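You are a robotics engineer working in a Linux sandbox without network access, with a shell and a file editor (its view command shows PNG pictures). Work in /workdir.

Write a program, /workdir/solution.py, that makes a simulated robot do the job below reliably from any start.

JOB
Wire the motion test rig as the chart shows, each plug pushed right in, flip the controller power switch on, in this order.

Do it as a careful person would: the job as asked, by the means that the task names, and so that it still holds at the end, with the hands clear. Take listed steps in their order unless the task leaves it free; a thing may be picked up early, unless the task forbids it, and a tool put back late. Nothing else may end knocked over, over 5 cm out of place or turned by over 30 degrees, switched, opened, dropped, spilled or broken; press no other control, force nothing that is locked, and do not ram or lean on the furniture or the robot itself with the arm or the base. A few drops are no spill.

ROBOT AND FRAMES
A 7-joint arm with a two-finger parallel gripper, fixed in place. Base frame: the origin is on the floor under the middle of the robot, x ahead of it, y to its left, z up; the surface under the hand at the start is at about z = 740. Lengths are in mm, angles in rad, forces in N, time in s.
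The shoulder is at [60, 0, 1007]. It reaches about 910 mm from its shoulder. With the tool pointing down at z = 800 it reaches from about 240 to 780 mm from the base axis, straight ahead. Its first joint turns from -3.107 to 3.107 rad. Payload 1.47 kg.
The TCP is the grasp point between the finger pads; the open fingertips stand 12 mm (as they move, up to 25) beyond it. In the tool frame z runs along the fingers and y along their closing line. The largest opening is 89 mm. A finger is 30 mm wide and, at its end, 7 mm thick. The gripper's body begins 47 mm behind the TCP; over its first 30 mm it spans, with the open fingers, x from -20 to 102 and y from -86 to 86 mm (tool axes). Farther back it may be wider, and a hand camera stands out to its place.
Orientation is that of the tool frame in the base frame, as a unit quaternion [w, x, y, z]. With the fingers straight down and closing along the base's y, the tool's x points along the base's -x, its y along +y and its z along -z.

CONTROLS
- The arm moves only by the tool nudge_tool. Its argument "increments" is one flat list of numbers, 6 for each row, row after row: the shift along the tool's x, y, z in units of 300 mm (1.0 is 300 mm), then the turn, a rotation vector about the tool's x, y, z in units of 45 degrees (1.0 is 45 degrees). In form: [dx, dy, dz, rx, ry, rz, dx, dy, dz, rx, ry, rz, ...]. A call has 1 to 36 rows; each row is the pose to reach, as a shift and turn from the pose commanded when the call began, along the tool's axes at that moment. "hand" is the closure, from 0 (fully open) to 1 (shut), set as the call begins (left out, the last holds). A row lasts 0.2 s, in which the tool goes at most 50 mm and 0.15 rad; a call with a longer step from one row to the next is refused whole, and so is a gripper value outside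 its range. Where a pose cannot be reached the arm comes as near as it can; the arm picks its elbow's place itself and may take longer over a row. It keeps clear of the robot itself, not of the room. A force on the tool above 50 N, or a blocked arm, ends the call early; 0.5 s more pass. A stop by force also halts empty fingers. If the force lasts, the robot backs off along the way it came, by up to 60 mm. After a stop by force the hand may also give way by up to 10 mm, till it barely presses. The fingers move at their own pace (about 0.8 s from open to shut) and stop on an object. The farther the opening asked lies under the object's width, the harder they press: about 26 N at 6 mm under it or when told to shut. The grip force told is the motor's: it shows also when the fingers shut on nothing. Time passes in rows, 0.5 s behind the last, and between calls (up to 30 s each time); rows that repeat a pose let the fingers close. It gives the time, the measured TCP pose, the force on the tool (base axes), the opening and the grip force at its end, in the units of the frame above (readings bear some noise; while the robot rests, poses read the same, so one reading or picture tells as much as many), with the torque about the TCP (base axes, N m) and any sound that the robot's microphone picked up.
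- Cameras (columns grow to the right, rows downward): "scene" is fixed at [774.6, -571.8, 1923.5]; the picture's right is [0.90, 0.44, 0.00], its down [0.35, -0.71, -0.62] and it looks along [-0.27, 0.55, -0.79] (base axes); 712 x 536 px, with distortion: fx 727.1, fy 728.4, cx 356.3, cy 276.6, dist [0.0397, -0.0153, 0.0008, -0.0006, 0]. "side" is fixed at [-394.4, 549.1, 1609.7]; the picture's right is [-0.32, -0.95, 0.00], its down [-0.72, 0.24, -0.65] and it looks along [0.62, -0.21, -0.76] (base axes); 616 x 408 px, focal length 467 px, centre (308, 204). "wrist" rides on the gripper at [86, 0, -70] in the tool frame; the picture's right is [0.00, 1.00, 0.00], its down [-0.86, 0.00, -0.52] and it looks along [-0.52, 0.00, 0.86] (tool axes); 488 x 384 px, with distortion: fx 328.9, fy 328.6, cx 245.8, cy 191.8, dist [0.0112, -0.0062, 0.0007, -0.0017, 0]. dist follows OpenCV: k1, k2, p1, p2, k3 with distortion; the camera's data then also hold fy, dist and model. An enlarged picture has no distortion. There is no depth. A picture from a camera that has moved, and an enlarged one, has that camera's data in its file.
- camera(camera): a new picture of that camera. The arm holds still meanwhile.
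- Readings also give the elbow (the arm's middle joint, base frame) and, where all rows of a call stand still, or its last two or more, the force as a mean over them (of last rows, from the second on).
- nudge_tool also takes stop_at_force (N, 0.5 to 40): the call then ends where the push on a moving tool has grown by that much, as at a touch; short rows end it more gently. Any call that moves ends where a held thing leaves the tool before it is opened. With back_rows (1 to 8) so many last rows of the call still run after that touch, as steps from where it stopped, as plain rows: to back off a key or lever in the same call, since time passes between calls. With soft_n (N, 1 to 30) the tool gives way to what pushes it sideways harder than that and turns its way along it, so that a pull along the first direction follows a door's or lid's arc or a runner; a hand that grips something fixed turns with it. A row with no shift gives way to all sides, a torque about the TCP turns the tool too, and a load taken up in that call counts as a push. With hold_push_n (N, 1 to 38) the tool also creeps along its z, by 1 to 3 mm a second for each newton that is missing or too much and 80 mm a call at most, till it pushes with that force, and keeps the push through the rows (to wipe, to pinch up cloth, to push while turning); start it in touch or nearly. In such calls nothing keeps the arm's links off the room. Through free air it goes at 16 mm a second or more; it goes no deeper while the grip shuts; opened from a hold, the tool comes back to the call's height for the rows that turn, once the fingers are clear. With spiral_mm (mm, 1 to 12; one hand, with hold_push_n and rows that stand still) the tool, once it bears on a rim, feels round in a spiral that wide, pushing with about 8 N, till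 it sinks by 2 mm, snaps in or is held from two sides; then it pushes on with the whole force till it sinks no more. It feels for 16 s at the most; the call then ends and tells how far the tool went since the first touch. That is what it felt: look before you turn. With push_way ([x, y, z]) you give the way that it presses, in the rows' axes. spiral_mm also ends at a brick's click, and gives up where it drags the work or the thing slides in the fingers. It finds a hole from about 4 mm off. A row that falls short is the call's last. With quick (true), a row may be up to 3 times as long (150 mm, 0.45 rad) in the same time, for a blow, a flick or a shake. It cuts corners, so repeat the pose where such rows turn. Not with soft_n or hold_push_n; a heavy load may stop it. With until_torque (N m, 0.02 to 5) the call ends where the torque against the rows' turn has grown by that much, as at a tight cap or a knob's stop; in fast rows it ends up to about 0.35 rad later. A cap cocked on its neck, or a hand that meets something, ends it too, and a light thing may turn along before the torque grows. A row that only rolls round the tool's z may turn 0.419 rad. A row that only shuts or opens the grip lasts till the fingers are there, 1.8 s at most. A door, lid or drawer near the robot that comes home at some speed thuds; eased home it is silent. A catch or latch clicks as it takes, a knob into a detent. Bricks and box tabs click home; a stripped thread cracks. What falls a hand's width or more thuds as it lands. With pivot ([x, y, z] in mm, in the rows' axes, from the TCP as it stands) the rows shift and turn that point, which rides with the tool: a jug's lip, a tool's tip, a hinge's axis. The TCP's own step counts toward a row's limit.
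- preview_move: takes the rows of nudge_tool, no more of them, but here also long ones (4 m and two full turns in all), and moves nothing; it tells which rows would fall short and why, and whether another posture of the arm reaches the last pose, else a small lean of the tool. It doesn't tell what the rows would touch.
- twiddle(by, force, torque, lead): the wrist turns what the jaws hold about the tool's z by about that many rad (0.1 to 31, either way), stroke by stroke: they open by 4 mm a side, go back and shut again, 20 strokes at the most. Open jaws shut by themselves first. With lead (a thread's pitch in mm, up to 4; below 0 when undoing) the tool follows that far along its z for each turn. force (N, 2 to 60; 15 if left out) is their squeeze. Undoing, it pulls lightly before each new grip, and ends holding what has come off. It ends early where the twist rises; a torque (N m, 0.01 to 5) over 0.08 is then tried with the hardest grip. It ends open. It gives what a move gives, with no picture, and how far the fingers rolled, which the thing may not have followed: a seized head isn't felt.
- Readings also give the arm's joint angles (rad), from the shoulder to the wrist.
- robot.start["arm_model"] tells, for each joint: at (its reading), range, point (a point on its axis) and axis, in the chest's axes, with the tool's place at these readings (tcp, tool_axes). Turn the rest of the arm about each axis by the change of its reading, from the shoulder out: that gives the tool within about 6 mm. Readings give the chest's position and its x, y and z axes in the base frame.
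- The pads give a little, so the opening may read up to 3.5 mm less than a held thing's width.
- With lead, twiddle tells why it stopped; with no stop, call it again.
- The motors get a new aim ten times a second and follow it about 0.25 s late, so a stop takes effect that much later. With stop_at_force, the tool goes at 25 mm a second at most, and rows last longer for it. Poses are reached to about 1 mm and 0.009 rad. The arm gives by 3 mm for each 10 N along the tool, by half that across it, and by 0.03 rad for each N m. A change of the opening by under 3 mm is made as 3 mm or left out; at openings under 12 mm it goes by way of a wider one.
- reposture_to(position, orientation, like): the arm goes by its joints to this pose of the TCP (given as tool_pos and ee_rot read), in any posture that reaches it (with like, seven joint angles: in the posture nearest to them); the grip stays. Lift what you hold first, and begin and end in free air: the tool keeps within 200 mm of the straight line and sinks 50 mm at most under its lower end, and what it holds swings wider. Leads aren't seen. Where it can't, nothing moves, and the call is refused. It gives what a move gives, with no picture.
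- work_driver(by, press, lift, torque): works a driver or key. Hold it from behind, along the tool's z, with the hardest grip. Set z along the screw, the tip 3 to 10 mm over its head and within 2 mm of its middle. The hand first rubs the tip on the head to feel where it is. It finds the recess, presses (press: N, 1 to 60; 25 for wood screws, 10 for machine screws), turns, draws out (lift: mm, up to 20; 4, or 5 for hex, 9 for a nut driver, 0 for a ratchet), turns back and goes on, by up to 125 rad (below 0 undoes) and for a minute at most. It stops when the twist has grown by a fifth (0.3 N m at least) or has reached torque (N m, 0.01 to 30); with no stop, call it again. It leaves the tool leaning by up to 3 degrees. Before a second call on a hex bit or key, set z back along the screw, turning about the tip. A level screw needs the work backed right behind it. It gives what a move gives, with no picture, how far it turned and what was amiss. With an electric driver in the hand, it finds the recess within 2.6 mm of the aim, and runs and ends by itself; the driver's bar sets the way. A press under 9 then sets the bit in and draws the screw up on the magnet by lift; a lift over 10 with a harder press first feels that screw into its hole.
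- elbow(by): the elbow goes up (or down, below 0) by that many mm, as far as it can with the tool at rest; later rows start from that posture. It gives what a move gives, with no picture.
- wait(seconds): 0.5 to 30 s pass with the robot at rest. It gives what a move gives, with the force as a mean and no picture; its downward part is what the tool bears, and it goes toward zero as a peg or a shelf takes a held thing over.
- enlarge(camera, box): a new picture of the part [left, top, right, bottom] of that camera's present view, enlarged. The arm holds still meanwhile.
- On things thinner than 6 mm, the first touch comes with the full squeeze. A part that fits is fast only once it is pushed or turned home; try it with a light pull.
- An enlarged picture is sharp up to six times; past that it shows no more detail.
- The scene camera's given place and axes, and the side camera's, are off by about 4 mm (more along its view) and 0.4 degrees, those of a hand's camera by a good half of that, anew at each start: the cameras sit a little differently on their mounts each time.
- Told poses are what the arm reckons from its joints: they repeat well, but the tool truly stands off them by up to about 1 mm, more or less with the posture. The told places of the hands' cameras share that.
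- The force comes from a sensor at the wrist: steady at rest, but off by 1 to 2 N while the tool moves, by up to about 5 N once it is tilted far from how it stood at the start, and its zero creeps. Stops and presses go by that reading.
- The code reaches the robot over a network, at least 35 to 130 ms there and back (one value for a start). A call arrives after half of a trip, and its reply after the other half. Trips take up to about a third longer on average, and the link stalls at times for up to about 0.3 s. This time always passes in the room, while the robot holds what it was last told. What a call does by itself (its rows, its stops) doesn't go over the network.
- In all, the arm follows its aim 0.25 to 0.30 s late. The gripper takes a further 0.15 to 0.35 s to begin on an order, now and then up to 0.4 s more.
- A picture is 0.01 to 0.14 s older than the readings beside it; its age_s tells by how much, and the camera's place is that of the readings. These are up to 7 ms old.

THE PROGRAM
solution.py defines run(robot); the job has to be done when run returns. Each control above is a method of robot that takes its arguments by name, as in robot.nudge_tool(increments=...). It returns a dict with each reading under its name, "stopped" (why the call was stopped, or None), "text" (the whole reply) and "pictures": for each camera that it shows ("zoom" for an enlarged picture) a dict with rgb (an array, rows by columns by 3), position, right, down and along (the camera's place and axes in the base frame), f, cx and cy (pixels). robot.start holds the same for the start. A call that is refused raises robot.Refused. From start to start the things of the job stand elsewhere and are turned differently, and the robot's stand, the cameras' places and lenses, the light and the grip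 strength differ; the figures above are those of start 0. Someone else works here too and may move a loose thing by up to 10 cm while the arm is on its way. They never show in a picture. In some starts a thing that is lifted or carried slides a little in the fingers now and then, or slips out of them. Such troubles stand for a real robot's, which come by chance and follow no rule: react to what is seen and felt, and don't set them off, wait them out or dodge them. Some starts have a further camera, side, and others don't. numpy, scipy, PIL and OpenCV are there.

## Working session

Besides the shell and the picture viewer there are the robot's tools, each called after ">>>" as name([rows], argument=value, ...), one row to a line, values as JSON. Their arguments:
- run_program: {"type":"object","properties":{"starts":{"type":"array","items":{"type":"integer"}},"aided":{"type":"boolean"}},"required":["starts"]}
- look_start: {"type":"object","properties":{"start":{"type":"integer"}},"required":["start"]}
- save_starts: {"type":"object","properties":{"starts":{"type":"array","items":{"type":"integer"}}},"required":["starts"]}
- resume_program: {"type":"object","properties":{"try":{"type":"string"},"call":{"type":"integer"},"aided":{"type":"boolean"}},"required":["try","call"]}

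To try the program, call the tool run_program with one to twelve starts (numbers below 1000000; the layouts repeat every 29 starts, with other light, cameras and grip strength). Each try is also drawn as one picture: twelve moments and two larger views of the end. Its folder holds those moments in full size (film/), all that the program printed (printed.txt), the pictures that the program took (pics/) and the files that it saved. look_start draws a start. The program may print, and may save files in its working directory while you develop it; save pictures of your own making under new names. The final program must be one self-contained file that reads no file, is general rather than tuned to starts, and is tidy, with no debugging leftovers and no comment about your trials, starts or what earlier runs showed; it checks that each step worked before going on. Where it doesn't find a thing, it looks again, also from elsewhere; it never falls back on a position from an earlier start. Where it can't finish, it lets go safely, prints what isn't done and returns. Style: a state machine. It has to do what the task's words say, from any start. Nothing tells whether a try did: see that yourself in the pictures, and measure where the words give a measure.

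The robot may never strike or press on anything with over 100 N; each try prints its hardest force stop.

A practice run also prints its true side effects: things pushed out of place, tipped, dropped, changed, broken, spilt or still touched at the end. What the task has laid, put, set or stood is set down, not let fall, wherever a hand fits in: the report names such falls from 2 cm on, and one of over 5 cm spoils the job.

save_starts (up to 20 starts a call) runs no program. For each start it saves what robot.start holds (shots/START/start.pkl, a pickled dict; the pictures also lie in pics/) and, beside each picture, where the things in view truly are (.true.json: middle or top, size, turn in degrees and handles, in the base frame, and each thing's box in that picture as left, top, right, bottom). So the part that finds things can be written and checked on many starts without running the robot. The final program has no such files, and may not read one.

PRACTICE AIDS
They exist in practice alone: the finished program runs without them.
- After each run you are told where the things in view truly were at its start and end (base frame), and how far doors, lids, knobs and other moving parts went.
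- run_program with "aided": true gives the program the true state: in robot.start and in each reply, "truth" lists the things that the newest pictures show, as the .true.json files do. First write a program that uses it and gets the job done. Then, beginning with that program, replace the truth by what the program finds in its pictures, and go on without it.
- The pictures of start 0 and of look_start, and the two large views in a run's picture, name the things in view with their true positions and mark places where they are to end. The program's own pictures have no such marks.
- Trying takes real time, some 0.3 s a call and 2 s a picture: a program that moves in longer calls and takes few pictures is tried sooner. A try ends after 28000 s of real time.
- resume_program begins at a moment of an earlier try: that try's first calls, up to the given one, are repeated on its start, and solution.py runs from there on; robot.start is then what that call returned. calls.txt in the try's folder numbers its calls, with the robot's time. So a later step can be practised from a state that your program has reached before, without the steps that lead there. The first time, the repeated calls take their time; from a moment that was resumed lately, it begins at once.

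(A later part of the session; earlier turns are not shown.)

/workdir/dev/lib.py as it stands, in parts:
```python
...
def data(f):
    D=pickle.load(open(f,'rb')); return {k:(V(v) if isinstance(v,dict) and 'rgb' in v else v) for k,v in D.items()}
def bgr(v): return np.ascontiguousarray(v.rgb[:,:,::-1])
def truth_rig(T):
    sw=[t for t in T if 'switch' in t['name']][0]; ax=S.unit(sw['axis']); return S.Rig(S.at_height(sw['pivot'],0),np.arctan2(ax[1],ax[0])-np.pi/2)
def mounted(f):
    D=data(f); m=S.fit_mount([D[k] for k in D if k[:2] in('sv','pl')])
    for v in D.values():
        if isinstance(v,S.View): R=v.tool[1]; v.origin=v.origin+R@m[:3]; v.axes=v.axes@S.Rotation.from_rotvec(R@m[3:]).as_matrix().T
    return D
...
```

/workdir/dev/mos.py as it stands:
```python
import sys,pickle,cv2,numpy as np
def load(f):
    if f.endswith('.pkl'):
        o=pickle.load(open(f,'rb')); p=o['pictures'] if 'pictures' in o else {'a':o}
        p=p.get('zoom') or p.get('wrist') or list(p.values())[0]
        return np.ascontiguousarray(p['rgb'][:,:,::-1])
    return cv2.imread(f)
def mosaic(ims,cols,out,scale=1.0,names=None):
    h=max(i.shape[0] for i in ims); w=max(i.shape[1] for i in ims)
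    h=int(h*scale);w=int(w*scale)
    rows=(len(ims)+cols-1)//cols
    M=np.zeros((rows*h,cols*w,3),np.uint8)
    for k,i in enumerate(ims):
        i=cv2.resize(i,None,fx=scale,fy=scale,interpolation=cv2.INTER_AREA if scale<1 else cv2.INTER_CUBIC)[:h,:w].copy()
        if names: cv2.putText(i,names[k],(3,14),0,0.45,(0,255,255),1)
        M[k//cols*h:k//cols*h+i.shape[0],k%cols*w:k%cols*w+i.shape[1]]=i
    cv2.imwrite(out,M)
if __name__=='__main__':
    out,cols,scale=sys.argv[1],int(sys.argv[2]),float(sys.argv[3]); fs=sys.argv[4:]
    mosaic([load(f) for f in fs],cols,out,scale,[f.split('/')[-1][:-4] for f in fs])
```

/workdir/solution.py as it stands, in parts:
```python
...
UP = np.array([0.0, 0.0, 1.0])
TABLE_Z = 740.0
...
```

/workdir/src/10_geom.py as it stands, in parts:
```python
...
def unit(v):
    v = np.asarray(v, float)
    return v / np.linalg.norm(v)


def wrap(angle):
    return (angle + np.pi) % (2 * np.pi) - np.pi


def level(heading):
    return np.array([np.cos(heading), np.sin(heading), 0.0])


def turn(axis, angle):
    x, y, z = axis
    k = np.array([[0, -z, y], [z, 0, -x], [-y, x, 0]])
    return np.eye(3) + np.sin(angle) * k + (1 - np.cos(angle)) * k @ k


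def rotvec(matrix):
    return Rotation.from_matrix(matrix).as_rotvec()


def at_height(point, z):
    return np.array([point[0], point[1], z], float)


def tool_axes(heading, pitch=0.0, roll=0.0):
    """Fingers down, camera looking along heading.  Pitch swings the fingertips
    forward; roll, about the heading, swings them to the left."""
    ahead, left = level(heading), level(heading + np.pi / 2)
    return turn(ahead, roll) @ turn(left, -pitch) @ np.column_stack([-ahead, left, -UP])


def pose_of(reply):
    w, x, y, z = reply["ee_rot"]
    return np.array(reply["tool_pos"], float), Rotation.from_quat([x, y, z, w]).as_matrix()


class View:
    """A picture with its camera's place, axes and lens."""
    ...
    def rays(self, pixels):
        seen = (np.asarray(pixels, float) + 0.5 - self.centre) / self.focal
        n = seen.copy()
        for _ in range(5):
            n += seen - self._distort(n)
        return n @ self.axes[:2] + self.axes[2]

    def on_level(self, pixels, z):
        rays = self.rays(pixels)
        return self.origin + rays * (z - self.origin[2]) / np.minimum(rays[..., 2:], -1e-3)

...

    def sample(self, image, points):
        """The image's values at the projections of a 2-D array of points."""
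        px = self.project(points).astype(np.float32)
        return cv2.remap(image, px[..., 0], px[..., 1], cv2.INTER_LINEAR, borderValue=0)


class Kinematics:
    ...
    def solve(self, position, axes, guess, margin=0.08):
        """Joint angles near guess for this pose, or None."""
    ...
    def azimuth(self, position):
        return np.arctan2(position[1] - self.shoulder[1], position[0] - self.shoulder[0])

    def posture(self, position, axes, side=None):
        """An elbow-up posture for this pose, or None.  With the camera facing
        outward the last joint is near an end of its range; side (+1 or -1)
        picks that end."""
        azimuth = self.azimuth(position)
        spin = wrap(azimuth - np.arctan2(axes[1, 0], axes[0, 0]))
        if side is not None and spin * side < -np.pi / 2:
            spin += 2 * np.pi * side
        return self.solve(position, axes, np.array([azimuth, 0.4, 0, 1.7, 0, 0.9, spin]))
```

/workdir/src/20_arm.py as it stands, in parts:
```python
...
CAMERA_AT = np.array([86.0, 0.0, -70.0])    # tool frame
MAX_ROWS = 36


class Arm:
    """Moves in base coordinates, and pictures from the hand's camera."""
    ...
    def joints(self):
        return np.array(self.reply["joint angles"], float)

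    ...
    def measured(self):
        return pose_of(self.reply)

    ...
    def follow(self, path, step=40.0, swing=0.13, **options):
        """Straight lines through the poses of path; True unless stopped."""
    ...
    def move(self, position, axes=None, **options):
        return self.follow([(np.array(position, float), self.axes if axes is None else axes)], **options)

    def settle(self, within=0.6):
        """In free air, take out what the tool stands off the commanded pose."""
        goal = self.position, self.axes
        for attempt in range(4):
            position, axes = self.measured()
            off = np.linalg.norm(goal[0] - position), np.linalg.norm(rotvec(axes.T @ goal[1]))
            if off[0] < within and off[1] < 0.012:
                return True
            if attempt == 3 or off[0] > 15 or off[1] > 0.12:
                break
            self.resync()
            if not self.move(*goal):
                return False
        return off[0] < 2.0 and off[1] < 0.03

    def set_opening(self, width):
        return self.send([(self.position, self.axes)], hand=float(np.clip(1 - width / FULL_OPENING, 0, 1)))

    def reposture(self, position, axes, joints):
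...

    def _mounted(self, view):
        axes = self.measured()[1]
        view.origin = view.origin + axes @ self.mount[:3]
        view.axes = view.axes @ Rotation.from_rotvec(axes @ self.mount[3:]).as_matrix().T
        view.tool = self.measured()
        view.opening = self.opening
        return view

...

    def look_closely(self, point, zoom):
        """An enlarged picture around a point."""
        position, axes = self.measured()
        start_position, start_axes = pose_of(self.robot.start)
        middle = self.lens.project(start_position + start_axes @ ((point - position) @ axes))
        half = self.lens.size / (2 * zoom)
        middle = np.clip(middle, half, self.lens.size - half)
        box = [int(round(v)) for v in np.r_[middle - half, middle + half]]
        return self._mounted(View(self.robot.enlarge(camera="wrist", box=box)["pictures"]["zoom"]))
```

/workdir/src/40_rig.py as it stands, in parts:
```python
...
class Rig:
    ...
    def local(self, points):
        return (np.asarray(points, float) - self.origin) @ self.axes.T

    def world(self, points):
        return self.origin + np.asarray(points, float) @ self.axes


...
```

View /workdir/view/a.png

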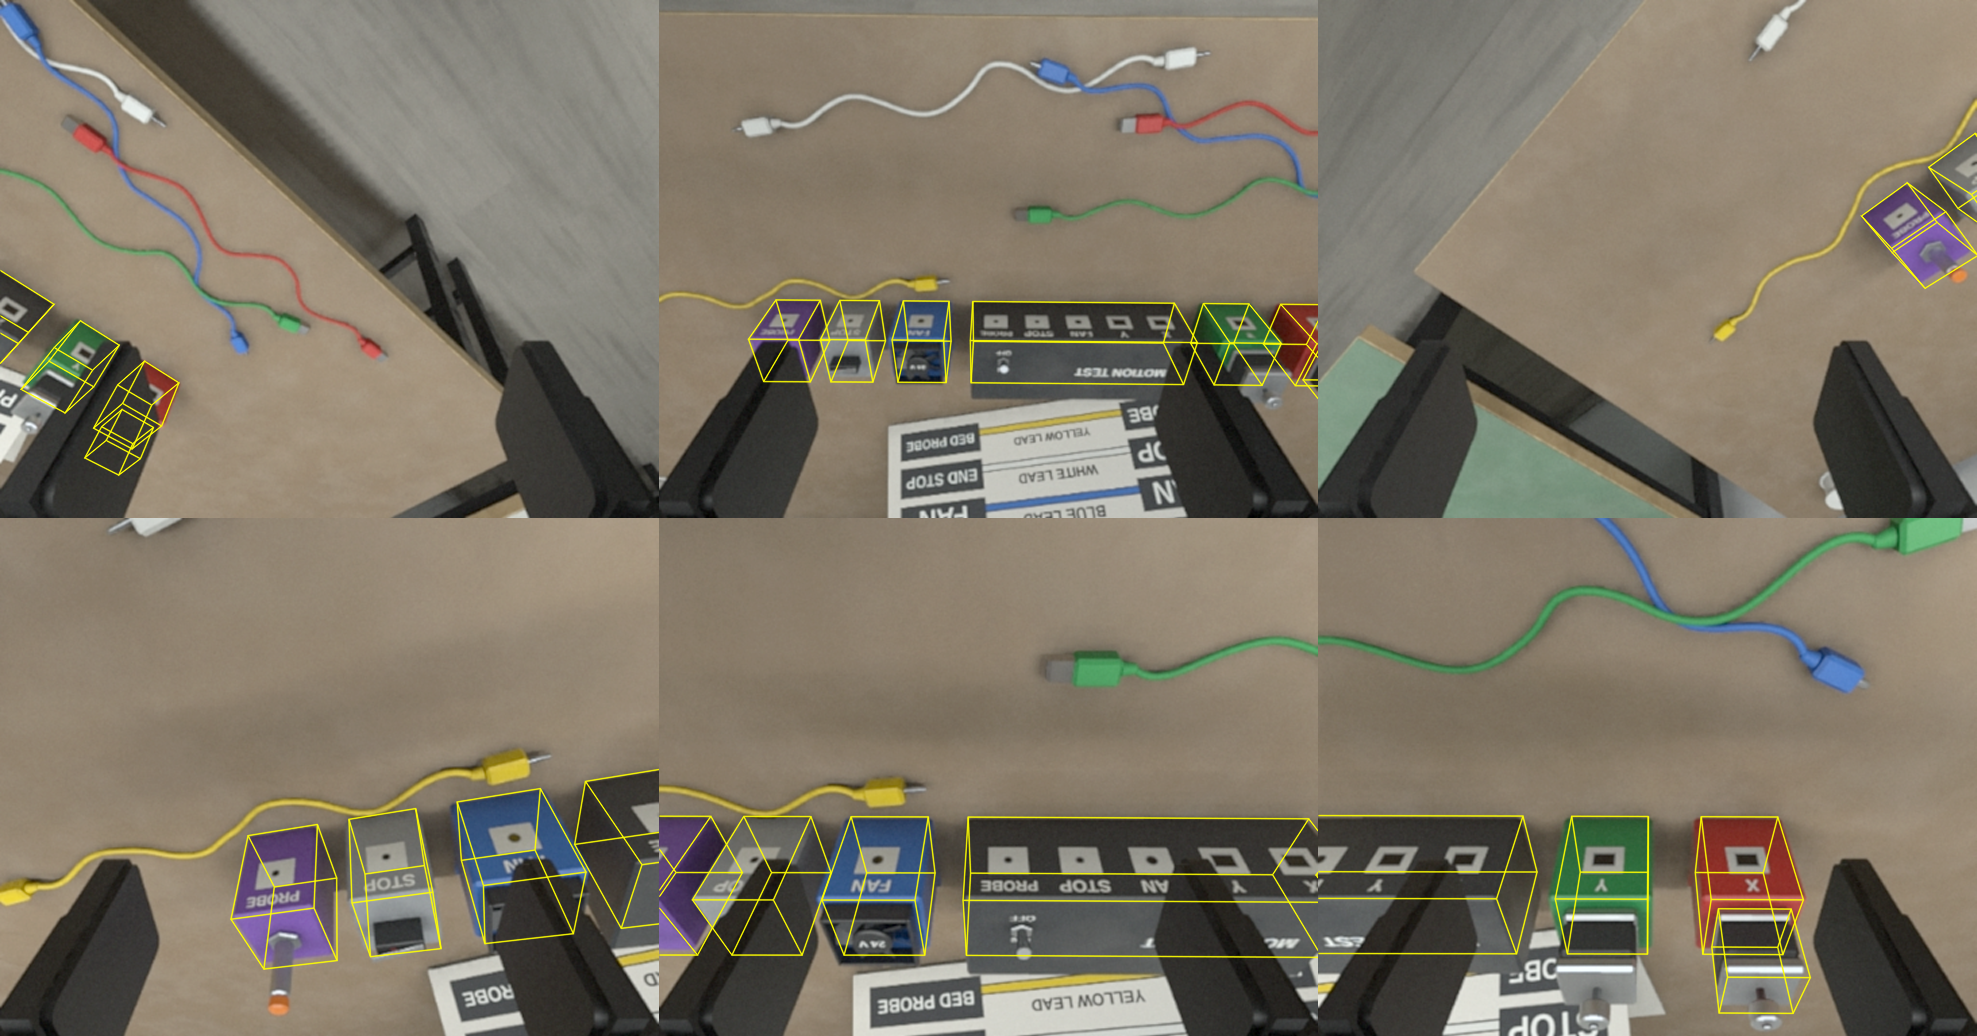

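```bash
cd /workdir; python3 - <<'E'
import sys; sys.path.insert(0,'dev')
from lib import *; import json
D=mounted('runs/008_start10/data.pkl')
rig=truth_rig(D['start']['truth']); rig.origin=rig.world([0,-30,0])
print(rig.local(D['pl3'].on_level([253,366],742)), rig.local(D['pl0'].on_level([430/1.35,(967-518)/1.35],742)), rig.local(D['pl1'].on_level([(853-659)/1.35,(975-518)/1.35],742)))
for s in (0,5,9,11,21,14):
    st=pickle.load(open(f'shots/{s}/start.pkl','rb')); print(s,st['tool_pos'],st['ee_rot'],st['joint angles'])
print(st['arm_model']['range'])
E
cat runs/009_start9/calls.txt | sed -n 30,42p | cut -c1-260
```

```text
[293.35312193 303.40706085 742.        ] [-150.01675175  210.03610105  742.        ] [-153.60920151  217.11666338  742.        ]
0 [376.0, 379.0, 1107.7] [0.0, 0.0, 1.0, 0.0] [0.848, 0.065, 0.028, 1.56, -0.002, 1.517, -2.264]
5 [225.6, 405.1, 1084.5] [0.0, 0.0, 1.0, 0.0] [1.166, -0.138, 0.016, 1.855, 0.003, 1.426, -1.962]
9 [349.6, 208.0, 1127.8] [0.0, 0.001, 1.0, 0.0] [0.955, -0.403, -0.25, 1.96, -0.098, 1.574, -2.417]
11 [419.9, -89.9, 1072.9] [0.0, 0.0, 1.0, 0.0] [-1.662, -0.85, 0.922, 2.051, 0.646, 1.67, 2.271]
21 [368.2, 133.4, 1074.3] [0.0, 0.0, 1.0, 0.0] [1.178, -0.602, -0.559, 2.178, -0.305, 1.494, -2.416]
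14 [412.0, 147.4, 1130.1] [0.0, 0.0, 1.0, 0.0] [1.44, -0.476, -0.768, 1.868, -0.325, 1.627, -2.428]
[[-3.05433, 3.05433], [-2.02458, 2.05949], [-3.05433, 3.05433], [-0.05236, 3.15905], [-3.05433, 3.05433], [-1.65806, 3.10669], [-3.05433, 3.05433]]
30 26.3 s camera
31 27.1 s nudge_tool
32 28.9 s nudge_tool
33 29.7 s nudge_tool
34 30.5 s nudge_tool
35 31.3 s nudge_tool
36 31.3 s camera
37 32.2 s nudge_tool
38 34.6 s nudge_tool
39 35.4 s nudge_tool
40 35.5 s enlarge
41 36.3 s nudge_tool
42 38.1 s nudge_tool
```

```bash
cd /workdir; mkdir -p old; cp -r src old/src1; python3 - <<'E'
s=open('src/10_geom.py').read()
a=s.index('def tool_axes'); b=s.index('def pose_of')
s=s[:a]+'''def tool_axes(heading, pitch=0.0, roll=0.0):
    """Fingers down, the camera's side of the hand toward heading.  Pitch swings
    the fingertips forward; roll, about the heading, swings them to the left."""
    ahead, left = level(heading), level(heading + np.pi / 2)
    return turn(ahead, roll) @ turn(left, -pitch) @ np.column_stack([ahead, -left, -UP])


def heading_of(axes):
    return np.arctan2(axes[1, 0], axes[0, 0])


'''+s[b:]
a=s.index('    def posture')
s=s[:a]+'''    def spin(self, position, axes):
        """The last joint's angle for this pose with the elbow straight up."""
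        return wrap(self.azimuth(position) - heading_of(axes))

    def posture(self, position, axes):
        """An elbow-up posture for this pose, or None."""
        guess = np.array([self.azimuth(position), 0.4, 0, 1.7, 0, 0.9, self.spin(position, axes)])
        return self.solve(position, axes, guess)
'''
s=s.replace('''    def sample(self, image, points):''','''    def pixel_rays(self):
        return self.rays(np.stack(np.meshgrid(*map(np.arange, self.size)), -1))

    def sample(self, image, points):''')
open('src/10_geom.py','w').write(s)

s=open('src/20_arm.py').read()
s=s.replace('MAX_ROWS = 36\n','MAX_ROWS = 36\nTRAVEL_Z = TABLE_Z + 165.0    # the fingers pass over the whole rig\n')
s=s.replace('''    def settle(self''','''    def arc(self, position, axes):
        """Poses on the straight line to this one, turning the way round that
        keeps the last joint within its range."""
        kin, start = self.kin, self.position
        spin = self.joints[6] + wrap(kin.spin(start, self.axes) - self.joints[6])
        angle = wrap(kin.azimuth(position) - kin.azimuth(start)) + spin - kin.spin(position, axes)
        lean = rotvec(self.axes.T @ turn(UP, -angle) @ axes)
        return [(start + (position - start) * k,
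                 turn(UP, angle * k) @ self.axes @ Rotation.from_rotvec(lean * k).as_matrix())
                for k in np.linspace(0, 1, int(abs(angle)) + 2)[1:]]

    def travel(self, position, axes):
        """Take the empty hand over the rig's top to this pose."""
        if self.position[2] < TRAVEL_Z - 1 and not self.move(at_height(self.position, TRAVEL_Z), step=25):
            return False
        above = at_height(position, max(position[2], TRAVEL_Z))
        return self.follow(self.arc(above, axes) + [(position, axes)]) and self.settle()

    def settle(self''')
a=s.index('    def _mounted'); b=s.index('    def look_closely')
s=s[:a]+'''    def remount(self, view):
        axes = view.tool[1]
        view.origin = view.origin + axes @ self.mount[:3]
        view.axes = view.axes @ Rotation.from_rotvec(axes @ self.mount[3:]).as_matrix().T
        return view

    def _view(self, picture):
        view = View(picture)
        view.tool, view.opening = self.measured(), self.opening
        return self.remount(view)

    def look(self):
        return self._view(self.robot.camera(camera="wrist")["pictures"]["wrist"])

'''+s[b:]
s=s.replace('self._mounted(View(self.robot.enlarge(camera="wrist", box=box)["pictures"]["zoom"]))','self._view(self.robot.enlarge(camera="wrist", box=box)["pictures"]["zoom"])')
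open('src/20_arm.py','w').write(s)
E
cat > dev/col2.py <<'E'
import pickle
def run(robot):
    a=Arm(robot); K=a.kin; D={'start':{k:v for k,v in robot.start.items()}}
    T=robot.start['truth']
    sw=[t for t in T if 'switch' in t['name']][0]
    ax=unit(sw['axis']); phi=np.arctan2(ax[1],ax[0])-np.pi/2
    rig=Rig(at_height(sw['pivot'],0)-30*level(phi),phi)
    def keep(n,v): D[n]=dict(v.__dict__); D[n]['truth']=a.reply.get('truth')
    def log(n): print(n,a.reply['time'],a.joints.round(2),np.round(a.reply['elbow']),a.force,a.reply['stopped'])
    p=rig.world([50,-165,1095]); R=tool_axes(phi,0.35)
    print(a.reposture(p,R,K.posture(p,R))); log('rep')
    for k,u in enumerate((50,400,-300)):
        a.travel(rig.world([u,-165,1095]),tool_axes(phi,0.35)); keep(f'sv{k}',a.look()); log('sv')
    for k,u in enumerate((-170,-20,130,280)):
        p=rig.world([u,-120,905])
        a.travel(p,tool_axes(min(phi,K.azimuth(p)-0.15)+np.pi,-0.15)); keep(f'pl{k}',a.look()); log('pl')
    keep('sock',a.look_closely(rig.world([254,0,778]),6))
    P=[t for t in T if 'plug' in t['name']]
    n=0
    for k in (0,1,2,3,4,5,6,7,8,9):
        t=P[k]; c=np.array(t['centre']); h=np.radians(t['yaw']+90)
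        if rig.local(c)[1]>-75 or np.linalg.norm((c-K.shoulder)[:2])>660: continue
        if any(o is not t and np.linalg.norm(c-o['centre'])<55 for o in P): continue
        n+=1
        off={'red':9.5,'gre':9.5,'blu':11.5}.get(t['name'][:3],9.5)
        pitch=[0,0.12,0.25][n%3]
        R=tool_axes(h,pitch)
        face=at_height(c+level(h)*off,747)
        g=face-level(h)*4-R@[15,0,25.3]; g[2]=742-(R@[-15,0,25.3])[2]
        a.move(at_height(a.position,905)); a.set_opening(26)
        if not a.travel(at_height(g,905),R): print('fail'); continue
        log('hv'); keep(f'hv{k}',a.look()); keep(f'hz{k}',a.look_closely(c,2))
        a.move(g+UP*18); a.settle(); ok=a.move(g,step=5,stop_at_force=4); a.set_opening(0); w=a.opening; gp=a.measured()
        a.move(a.position+UP*25,step=10)
        keep(f'ih{k}',a.look_closely(a.position+a.axes@[16,0,20],3)); D[f'ih{k}'].update(grasp=gp,face=face,name=t['name'],pitch=pitch)
        print(t['name'],ok,w,a.opening,round(pitch,2),a.reply['time'])
        a.move(gp[0]+UP*.5,step=8); a.set_opening(26)
    a.move(at_height(a.position,905)); a.set_opening(44)
    R=tool_axes(phi-np.pi/2)
    a.travel(rig.world([60,30,905]),R); keep('sw0',a.look_closely(rig.world([0,30,815]),5))
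    a.move(rig.world([0,25,905])); print(a.move(rig.world([0,25,817+24]),step=10,stop_at_force=4)); log('down'); keep('sw1',a.look())
    for v in range(35,62,3):
        ok=a.move(rig.world([0,v,817+24]),step=3,stop_at_force=15); print(v,rig.local(a.measured()[0]).round(1),rig.axes@a.force,[l for l in a.reply['text'].split('\n') if 'heard' in l],a.reply['stopped'])
        if not ok: break
    a.move(a.position-level(phi)*8); a.move(rig.world([0,40,905])); a.move(rig.world([60,30,905])); keep('sw2',a.look_closely(rig.world([0,30,815]),5))
    pickle.dump(D,open('data.pkl','wb'))
E
cat src/*.py dev/col2.py > solution.py
```

```text
(no output)
```

>>> run_program(starts=[11,25], aided=true)

```text
start 11: the program ran to its end; ended at 185 s after 158 calls; force stops 0; side effects: none; picture: runs/010_start11/film.png
truly, at the start (base frame, mm): red lead middle [398.0, 295.0, 743.0]; red plug middle [368.0, 477.0, 747.0], turned 9.0 degrees; red plug middle [429.0, 112.0, 747.0], turned -170.0 degrees; green lead middle [440.0, 360.0, 743.0]; green plug middle [446.0, 545.0, 747.0], turned -2.0 degrees; green plug middle [434.0, 175.0, 747.0], turned 178.0 degrees; blue lead middle [543.0, 263.0, 743.0]; blue plug middle [535.0, 446.0, 747.0], turned 3.0 degrees; blue plug middle [552.0, 80.0, 747.0], turned -177.0 degrees; white lead middle [484.0, -45.0, 744.0]; white plug middle [482.0, 141.0, 747.0], turned 3.0 degrees; white plug middle [504.0, -229.0, 747.0], turned -177.0 degrees; yellow lead middle [471.0, -147.0, 743.0]; yellow plug middle [498.0, 36.0, 747.0], turned -8.0 degrees; yellow plug middle [444.0, -331.0, 747.0], turned 172.0 degrees; controller power switch middle [603.0, 70.0, 818.0], turned to -0.0 degrees (shut 0.0,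 open 50.0)
truly, at the end (base frame, mm): red lead middle [398.0, 294.0, 743.0]; red plug middle [370.0, 477.0, 747.0], turned 9.0 degrees; red plug middle [429.0, 113.0, 747.0], turned -168.0 degrees; green lead middle [440.0, 360.0, 743.0]; green plug middle [446.0, 545.0, 747.0], turned -2.0 degrees; green plug middle [435.0, 174.0, 747.0], turned 178.0 degrees; blue lead middle [543.0, 263.0, 743.0]; blue plug middle [535.0, 446.0, 747.0], turned 3.0 degrees; blue plug middle [552.0, 80.0, 747.0], turned -177.0 degrees; white lead middle [487.0, -45.0, 744.0]; white plug middle [481.0, 142.0, 747.0], turned 2.0 degrees; white plug middle [504.0, -230.0, 747.0], turned -179.0 degrees; yellow lead middle [472.0, -146.0, 743.0]; yellow plug middle [498.0, 38.0, 747.0], turned -8.0 degrees; yellow plug middle [444.0, -331.0, 747.0], turned 172.0 degrees; controller power switch middle [615.0, 70.0, 818.0], turned to 50.0 degrees (shut 0.0, open 50.0)
truly, parts that move: controller power switch turns from 0 (shut) to 50 (open) degrees: -0 at the start, -0 to 50 on the way, 50 at the end
True
rep 3.0 [ 0.35 -0.62  0.04  2.33 -0.12  1.1   0.42] [ -60.  -41. 1276.] [-0.3 -0.3  0.1] None
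sv 4.8 [ 0.35 -0.62  0.04  2.34 -0.12  1.1   0.42] [ -60.  -41. 1276.] [-0.3 -0.1  0.1] None
sv 8.2 [ 0.55  0.26  0.59  1.46 -0.48  1.32  1.2 ] [ 146.   87. 1278.] [-0.3 -0.3  0.1] None
sv 14.3 [ 0.22 -0.58 -0.69  2.18 -0.24  1.11 -0.37] [ -57.  -60. 1274.] [-0.4 -0.4  0. ] None
pl 20.1 [ 1.   -0.55 -1.18  2.45 -0.72  0.9  -2.44] [  28. -141. 1267.] [-0.4 -0.4  0. ] None
pl 23.2 [ 1.26 -0.51 -1.08  2.49 -0.65  0.86 -2.49] [  67. -129. 1275.] [-0.2 -0.5 -0.1] None
pl 25.6 [ 1.59 -0.18 -1.09  2.35 -0.33  0.77 -2.41] [ 107.  -26. 1300.] [-0.6 -0.3  0.1] None
pl 29.0 [ 1.66  0.33 -0.98  2.02  0.23  0.84 -2.56] [  92.  126. 1275.] [-0.2 -0.6  0.2] None
hv 34.8 [ 1.86  0.53 -1.07  1.84  0.65  1.04 -1.19] [  55.  177. 1246.] [-0.3 -0.5  0. ] None
red plug True 14.8 14.8 0.12 42.4
hv 54.3 [ 2.2   0.61 -1.84  2.38  0.4   1.02  1.46] [   9.  157. 1255.] [-0.3 -0.6 -0.2] None
red plug True 14.8 14.8 0.25 62.0
hv 70.5 [ 2.16  0.48 -1.8   2.3   0.55  1.03  1.64] [  34.  131. 1273.] [-0.3 -0.5  0. ] None
green plug True 15.1 15.1 0 78.2
hv 91.5 [ 2.44  0.05 -2.2   2.27  0.21  0.89 -1.52] [  99.   23. 1301.] [-0.6  0.   0. ] None
white plug True 13.9 13.9 0.12 99.3
hv 113.8 [ 0.92  0.32 -1.35  2.18  0.13  0.78  1.03] [ 163.   51. 1282.] [-0.3 -0.1 -0.6] None
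white plug True 13.9 13.9 0.25 120.6
hv 132.5 [ 2.03  0.08 -1.99  2.27  0.1   0.9  -1.44] [ 101.   25. 1301.] [-0.3  0.  -0.3] None
yellow plug False 13.9 13.9 0 140.7
hv 151.9 [ 1.48 -0.26 -2.07  2.08 -0.42  0.92  1.34] [  96. -104. 1284.] [-0.2 -0.1 -0.4] None
yellow plug True 13.9 13.9 0.12 157.7
True
down 172.6 [ 2.44 -0.65 -2.17  1.85 -0.63  0.99  2.12] [ 242.  -96. 1223.] [-0.6  0.1 -0.5] None
35 [  0.   35.3 841.1] [-0.3 -0.5 -0.2] [] None
38 [8.000e-01 3.820e+01 8.411e+02] [-4.8985872e-17 -8.0000000e-01 -4.0000000e-01] [] None
41 [6.000e-01 3.940e+01 8.413e+02] [-0.3 -4.   1.3] [] None
44 [  1.1  42.9 841.7] [-0.4 -3.7  1.3] [] None
47 [  1.1  46.1 840.9] [ 0.3 -3.1  0.5] [] None
50 [6.000e-01 5.040e+01 8.412e+02] [-3.6739404e-17 -6.0000000e-01 -2.0000000e-01] ['heard: click'] None
53 [2.000e-01 5.290e+01 8.403e+02] [-3.6739404e-17 -6.0000000e-01 -3.0000000e-01] [] None
56 [7.000e-01 5.460e+01 8.406e+02] [ 0.3 -3.4  0.8] [] None
59 [7.000e-01 5.520e+01 8.401e+02] [-0.5 -8.2  1.7] [] None

start 25: the program ran to its end; ended at 200 s after 178 calls; force stops 0; side effects: none; picture: runs/010_start25/film.png
truly, at the start (base frame, mm): red lead middle [74.0, 452.0, 744.0]; red plug middle [-83.0, 549.0, 747.0], turned 58.0 degrees; red plug middle [232.0, 355.0, 747.0], turned -122.0 degrees; green lead middle [66.0, 489.0, 743.0]; green plug middle [-20.0, 653.0, 747.0], turned 28.0 degrees; green plug middle [152.0, 325.0, 747.0], turned -152.0 degrees; blue lead middle [134.0, 600.0, 743.0]; blue plug middle [19.0, 743.0, 747.0], turned 39.0 degrees; blue plug middle [248.0, 457.0, 747.0], turned -141.0 degrees; white lead middle [429.0, 282.0, 743.0]; white plug middle [296.0, 411.0, 747.0], turned 46.0 degrees; white plug middle [562.0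, 153.0, 747.0], turned -134.0 degrees; yellow lead middle [470.0, 183.0, 743.0]; yellow plug middle [334.0, 308.0, 747.0], turned 47.0 degrees; yellow plug middle [607.0, 57.0, 747.0], turned -133.0 degrees; controller power switch middle [412.0, 441.0, 818.0], turned to -0.0 degrees (shut 0.0, open 50.0)
truly, at the end (base frame, mm): red lead middle [74.0, 452.0, 744.0]; red plug middle [-83.0, 549.0, 747.0], turned 58.0 degrees; red plug middle [232.0, 355.0, 747.0], turned -122.0 degrees; green lead middle [67.0, 489.0, 743.0]; green plug middle [-20.0, 653.0, 747.0], turned 28.0 degrees; green plug middle [154.0, 325.0, 747.0], turned -152.0 degrees; blue lead middle [134.0, 600.0, 743.0]; blue plug middle [19.0, 743.0, 747.0], turned 39.0 degrees; blue plug middle [249.0, 457.0, 747.0], turned -141.0 degrees; white lead middle [429.0, 282.0, 743.0]; white plug middle [296.0, 412.0, 747.0], turned 46.0 degrees; white plug middle [562.0, 153.0, 747.0], turned -134.0 degrees; yellow lead middle [471.0, 182.0, 743.0]; yellow plug middle [334.0, 307.0, 747.0], turned 47.0 degrees; yellow plug middle [608.0, 58.0, 747.0], turned -133.0 degrees; controller power switch middle [420.0, 449.0, 818.0], turned to 50.0 degrees (shut 0.0, open 50.0)
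truly, parts that move: controller power switch turns from 0 (shut) to 50 (open) degrees: -0 at the start, -0 to 50 on the way, 50 at the end
] None
sv 4.7 [ 1.08 -0.57  0.05  2.31 -0.1   1.08  0.38] [   3. -100. 1282.] [-0.5  0.1  0.1] None
sv 9.8 [ 1.28  0.28  0.61  1.45 -0.48  1.31  1.17] [  66.  125. 1277.] [-0.3  0.1  0.3] None
sv 16.6 [ 0.94 -0.47 -0.66  2.12 -0.13  1.09 -0.45] [  30.  -96. 1287.] [ 0.  -0.2  0. ] None
pl 23.0 [ 1.63 -0.3  -1.07  2.42 -0.43  0.76 -2.66] [ 110.  -60. 1294.] [-0.2  0.3  0. ] None
pl 26.3 [ 1.81 -0.28 -0.9   2.45 -0.36  0.76 -2.71] [ 112.  -39. 1297.] [0.2 0.2 0.1] None
pl 28.8 [ 1.98 -0.06 -0.73  2.32 -0.16  0.74 -2.58] [  84.   33. 1302.] [-0.1  0.1  0.3] None
pl 32.9 [ 2.11  0.27 -0.64  1.99  0.09  0.83 -2.5 ] [  27.  118. 1278.] [ 0.   0.1 -0.2] None
hv 38.8 [ 2.36  0.36 -0.64  1.86  0.37  0.94 -1.04] [ -19.  123. 1266.] [ 0.2 -0.4 -0.3] None
red plug True 14.9 14.9 0.12 46.6
hv 60.4 [ 1.67 -0.12 -0.38  2.35 -0.34  1.    2.05] [  78.   17. 1304.] [ 0.3  0.2 -0.1] None
red plug True 14.9 14.9 0.25 68.0
hv 80.4 [ 1.71  0.68 -0.03  1.26  0.02  1.2  -0.38] [  31.  223. 1203.] [ 0.  -0.1 -0.2] None
green plug True 15.2 15.2 0 85.9
hv 98.1 [ 1.73 -0.28 -0.35  2.48 -0.2   1.03  2.59] [  83.  -30. 1302.] [-0.1  0.6 -0.1] None
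green plug True 14.9 14.9 0.12 105.0
hv 114.0 [ 1.7   0.3  -0.46  1.87 -0.08  1.14  2.17] [  66.  133. 1273.] [-0.1  0.4  0. ] None
blue plug True 13.9 13.9 0.25 120.0
hv 131.2 [ 1.26  0.08 -0.24  2.13  0.03  0.93 -1.36] [  94.   68. 1295.] [ 0.   0.4 -0.1] None
white plug True 13.9 13.9 0 138.9
hv 147.8 [ 1.08 -0.11 -0.31  2.35  0.1   0.9  -1.69] [  82.    7. 1304.] [-0.1  0.1 -0.2] None
yellow plug True 13.9 13.9 0.12 155.4
hv 168.2 [ 0.74  0.24 -0.59  2.03 -0.09  0.76  0.98] [ 162.   55. 1281.] [ 0.   0.4 -0.2] None
yellow plug True 13.9 13.9 0.25 173.6
True
down 188.7 [ 1.09  0.47 -0.22  1.8   0.13  0.89  1.59] [ 153.  153. 1245.] [-0.1  0.1  0. ] None
35 [1.000e-01 3.420e+01 8.402e+02] [ 0.28284271  0.14142136 -0.3       ] [] None
38 [2.000e-01 3.840e+01 8.409e+02] [-1.41421356e-01  9.47634627e-18 -1.00000000e-01] [] None
41 [  0.   39.2 840.3] [ 0.07071068 -3.46482323  0.9       ] [] None
44 [  0.   40.2 840.2] [ 0.07071068 -8.4145707   3.4       ] [] None
47 [1.000e-01 4.450e+01 8.404e+02] [ 0.14142136 -6.64680374  3.1       ] [] None
50 [1.000e-01 4.770e+01 8.407e+02] [-0.14142136 -5.93969696  2.5       ] [] None
53 [4.000e-01 5.280e+01 8.403e+02] [ 0.   0.  -0.1] ['heard: click'] None
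56 [1.000e-01 5.450e+01 8.403e+02] [-0.35355339 -2.33345238  0.3       ] [] None
59 [  0.   55.7 839.8] [-0.56568542 -8.20243866  2.        ] [] None
```

```bash
cd /workdir; cat > dev/v1.py <<'E'
import sys; sys.path.insert(0,'dev')
from lib import *
g=lambda v:(255*(bgr(v)/255.)**0.7).astype(np.uint8)
D=data('runs/010_start25/data.pkl'); E=data('runs/010_start11/data.pkl')
ims=[g(D[k]) for k in ('sv0','sv1','sv2','sock','sw0','sw2','hv2','hz2')]+[g(D[k]) for k in D if k[:2]=='ih'][:8]
mosaic(ims,4,'view/a.png',1)
E
python3 dev/v1.py
```

```text
(no output)
```

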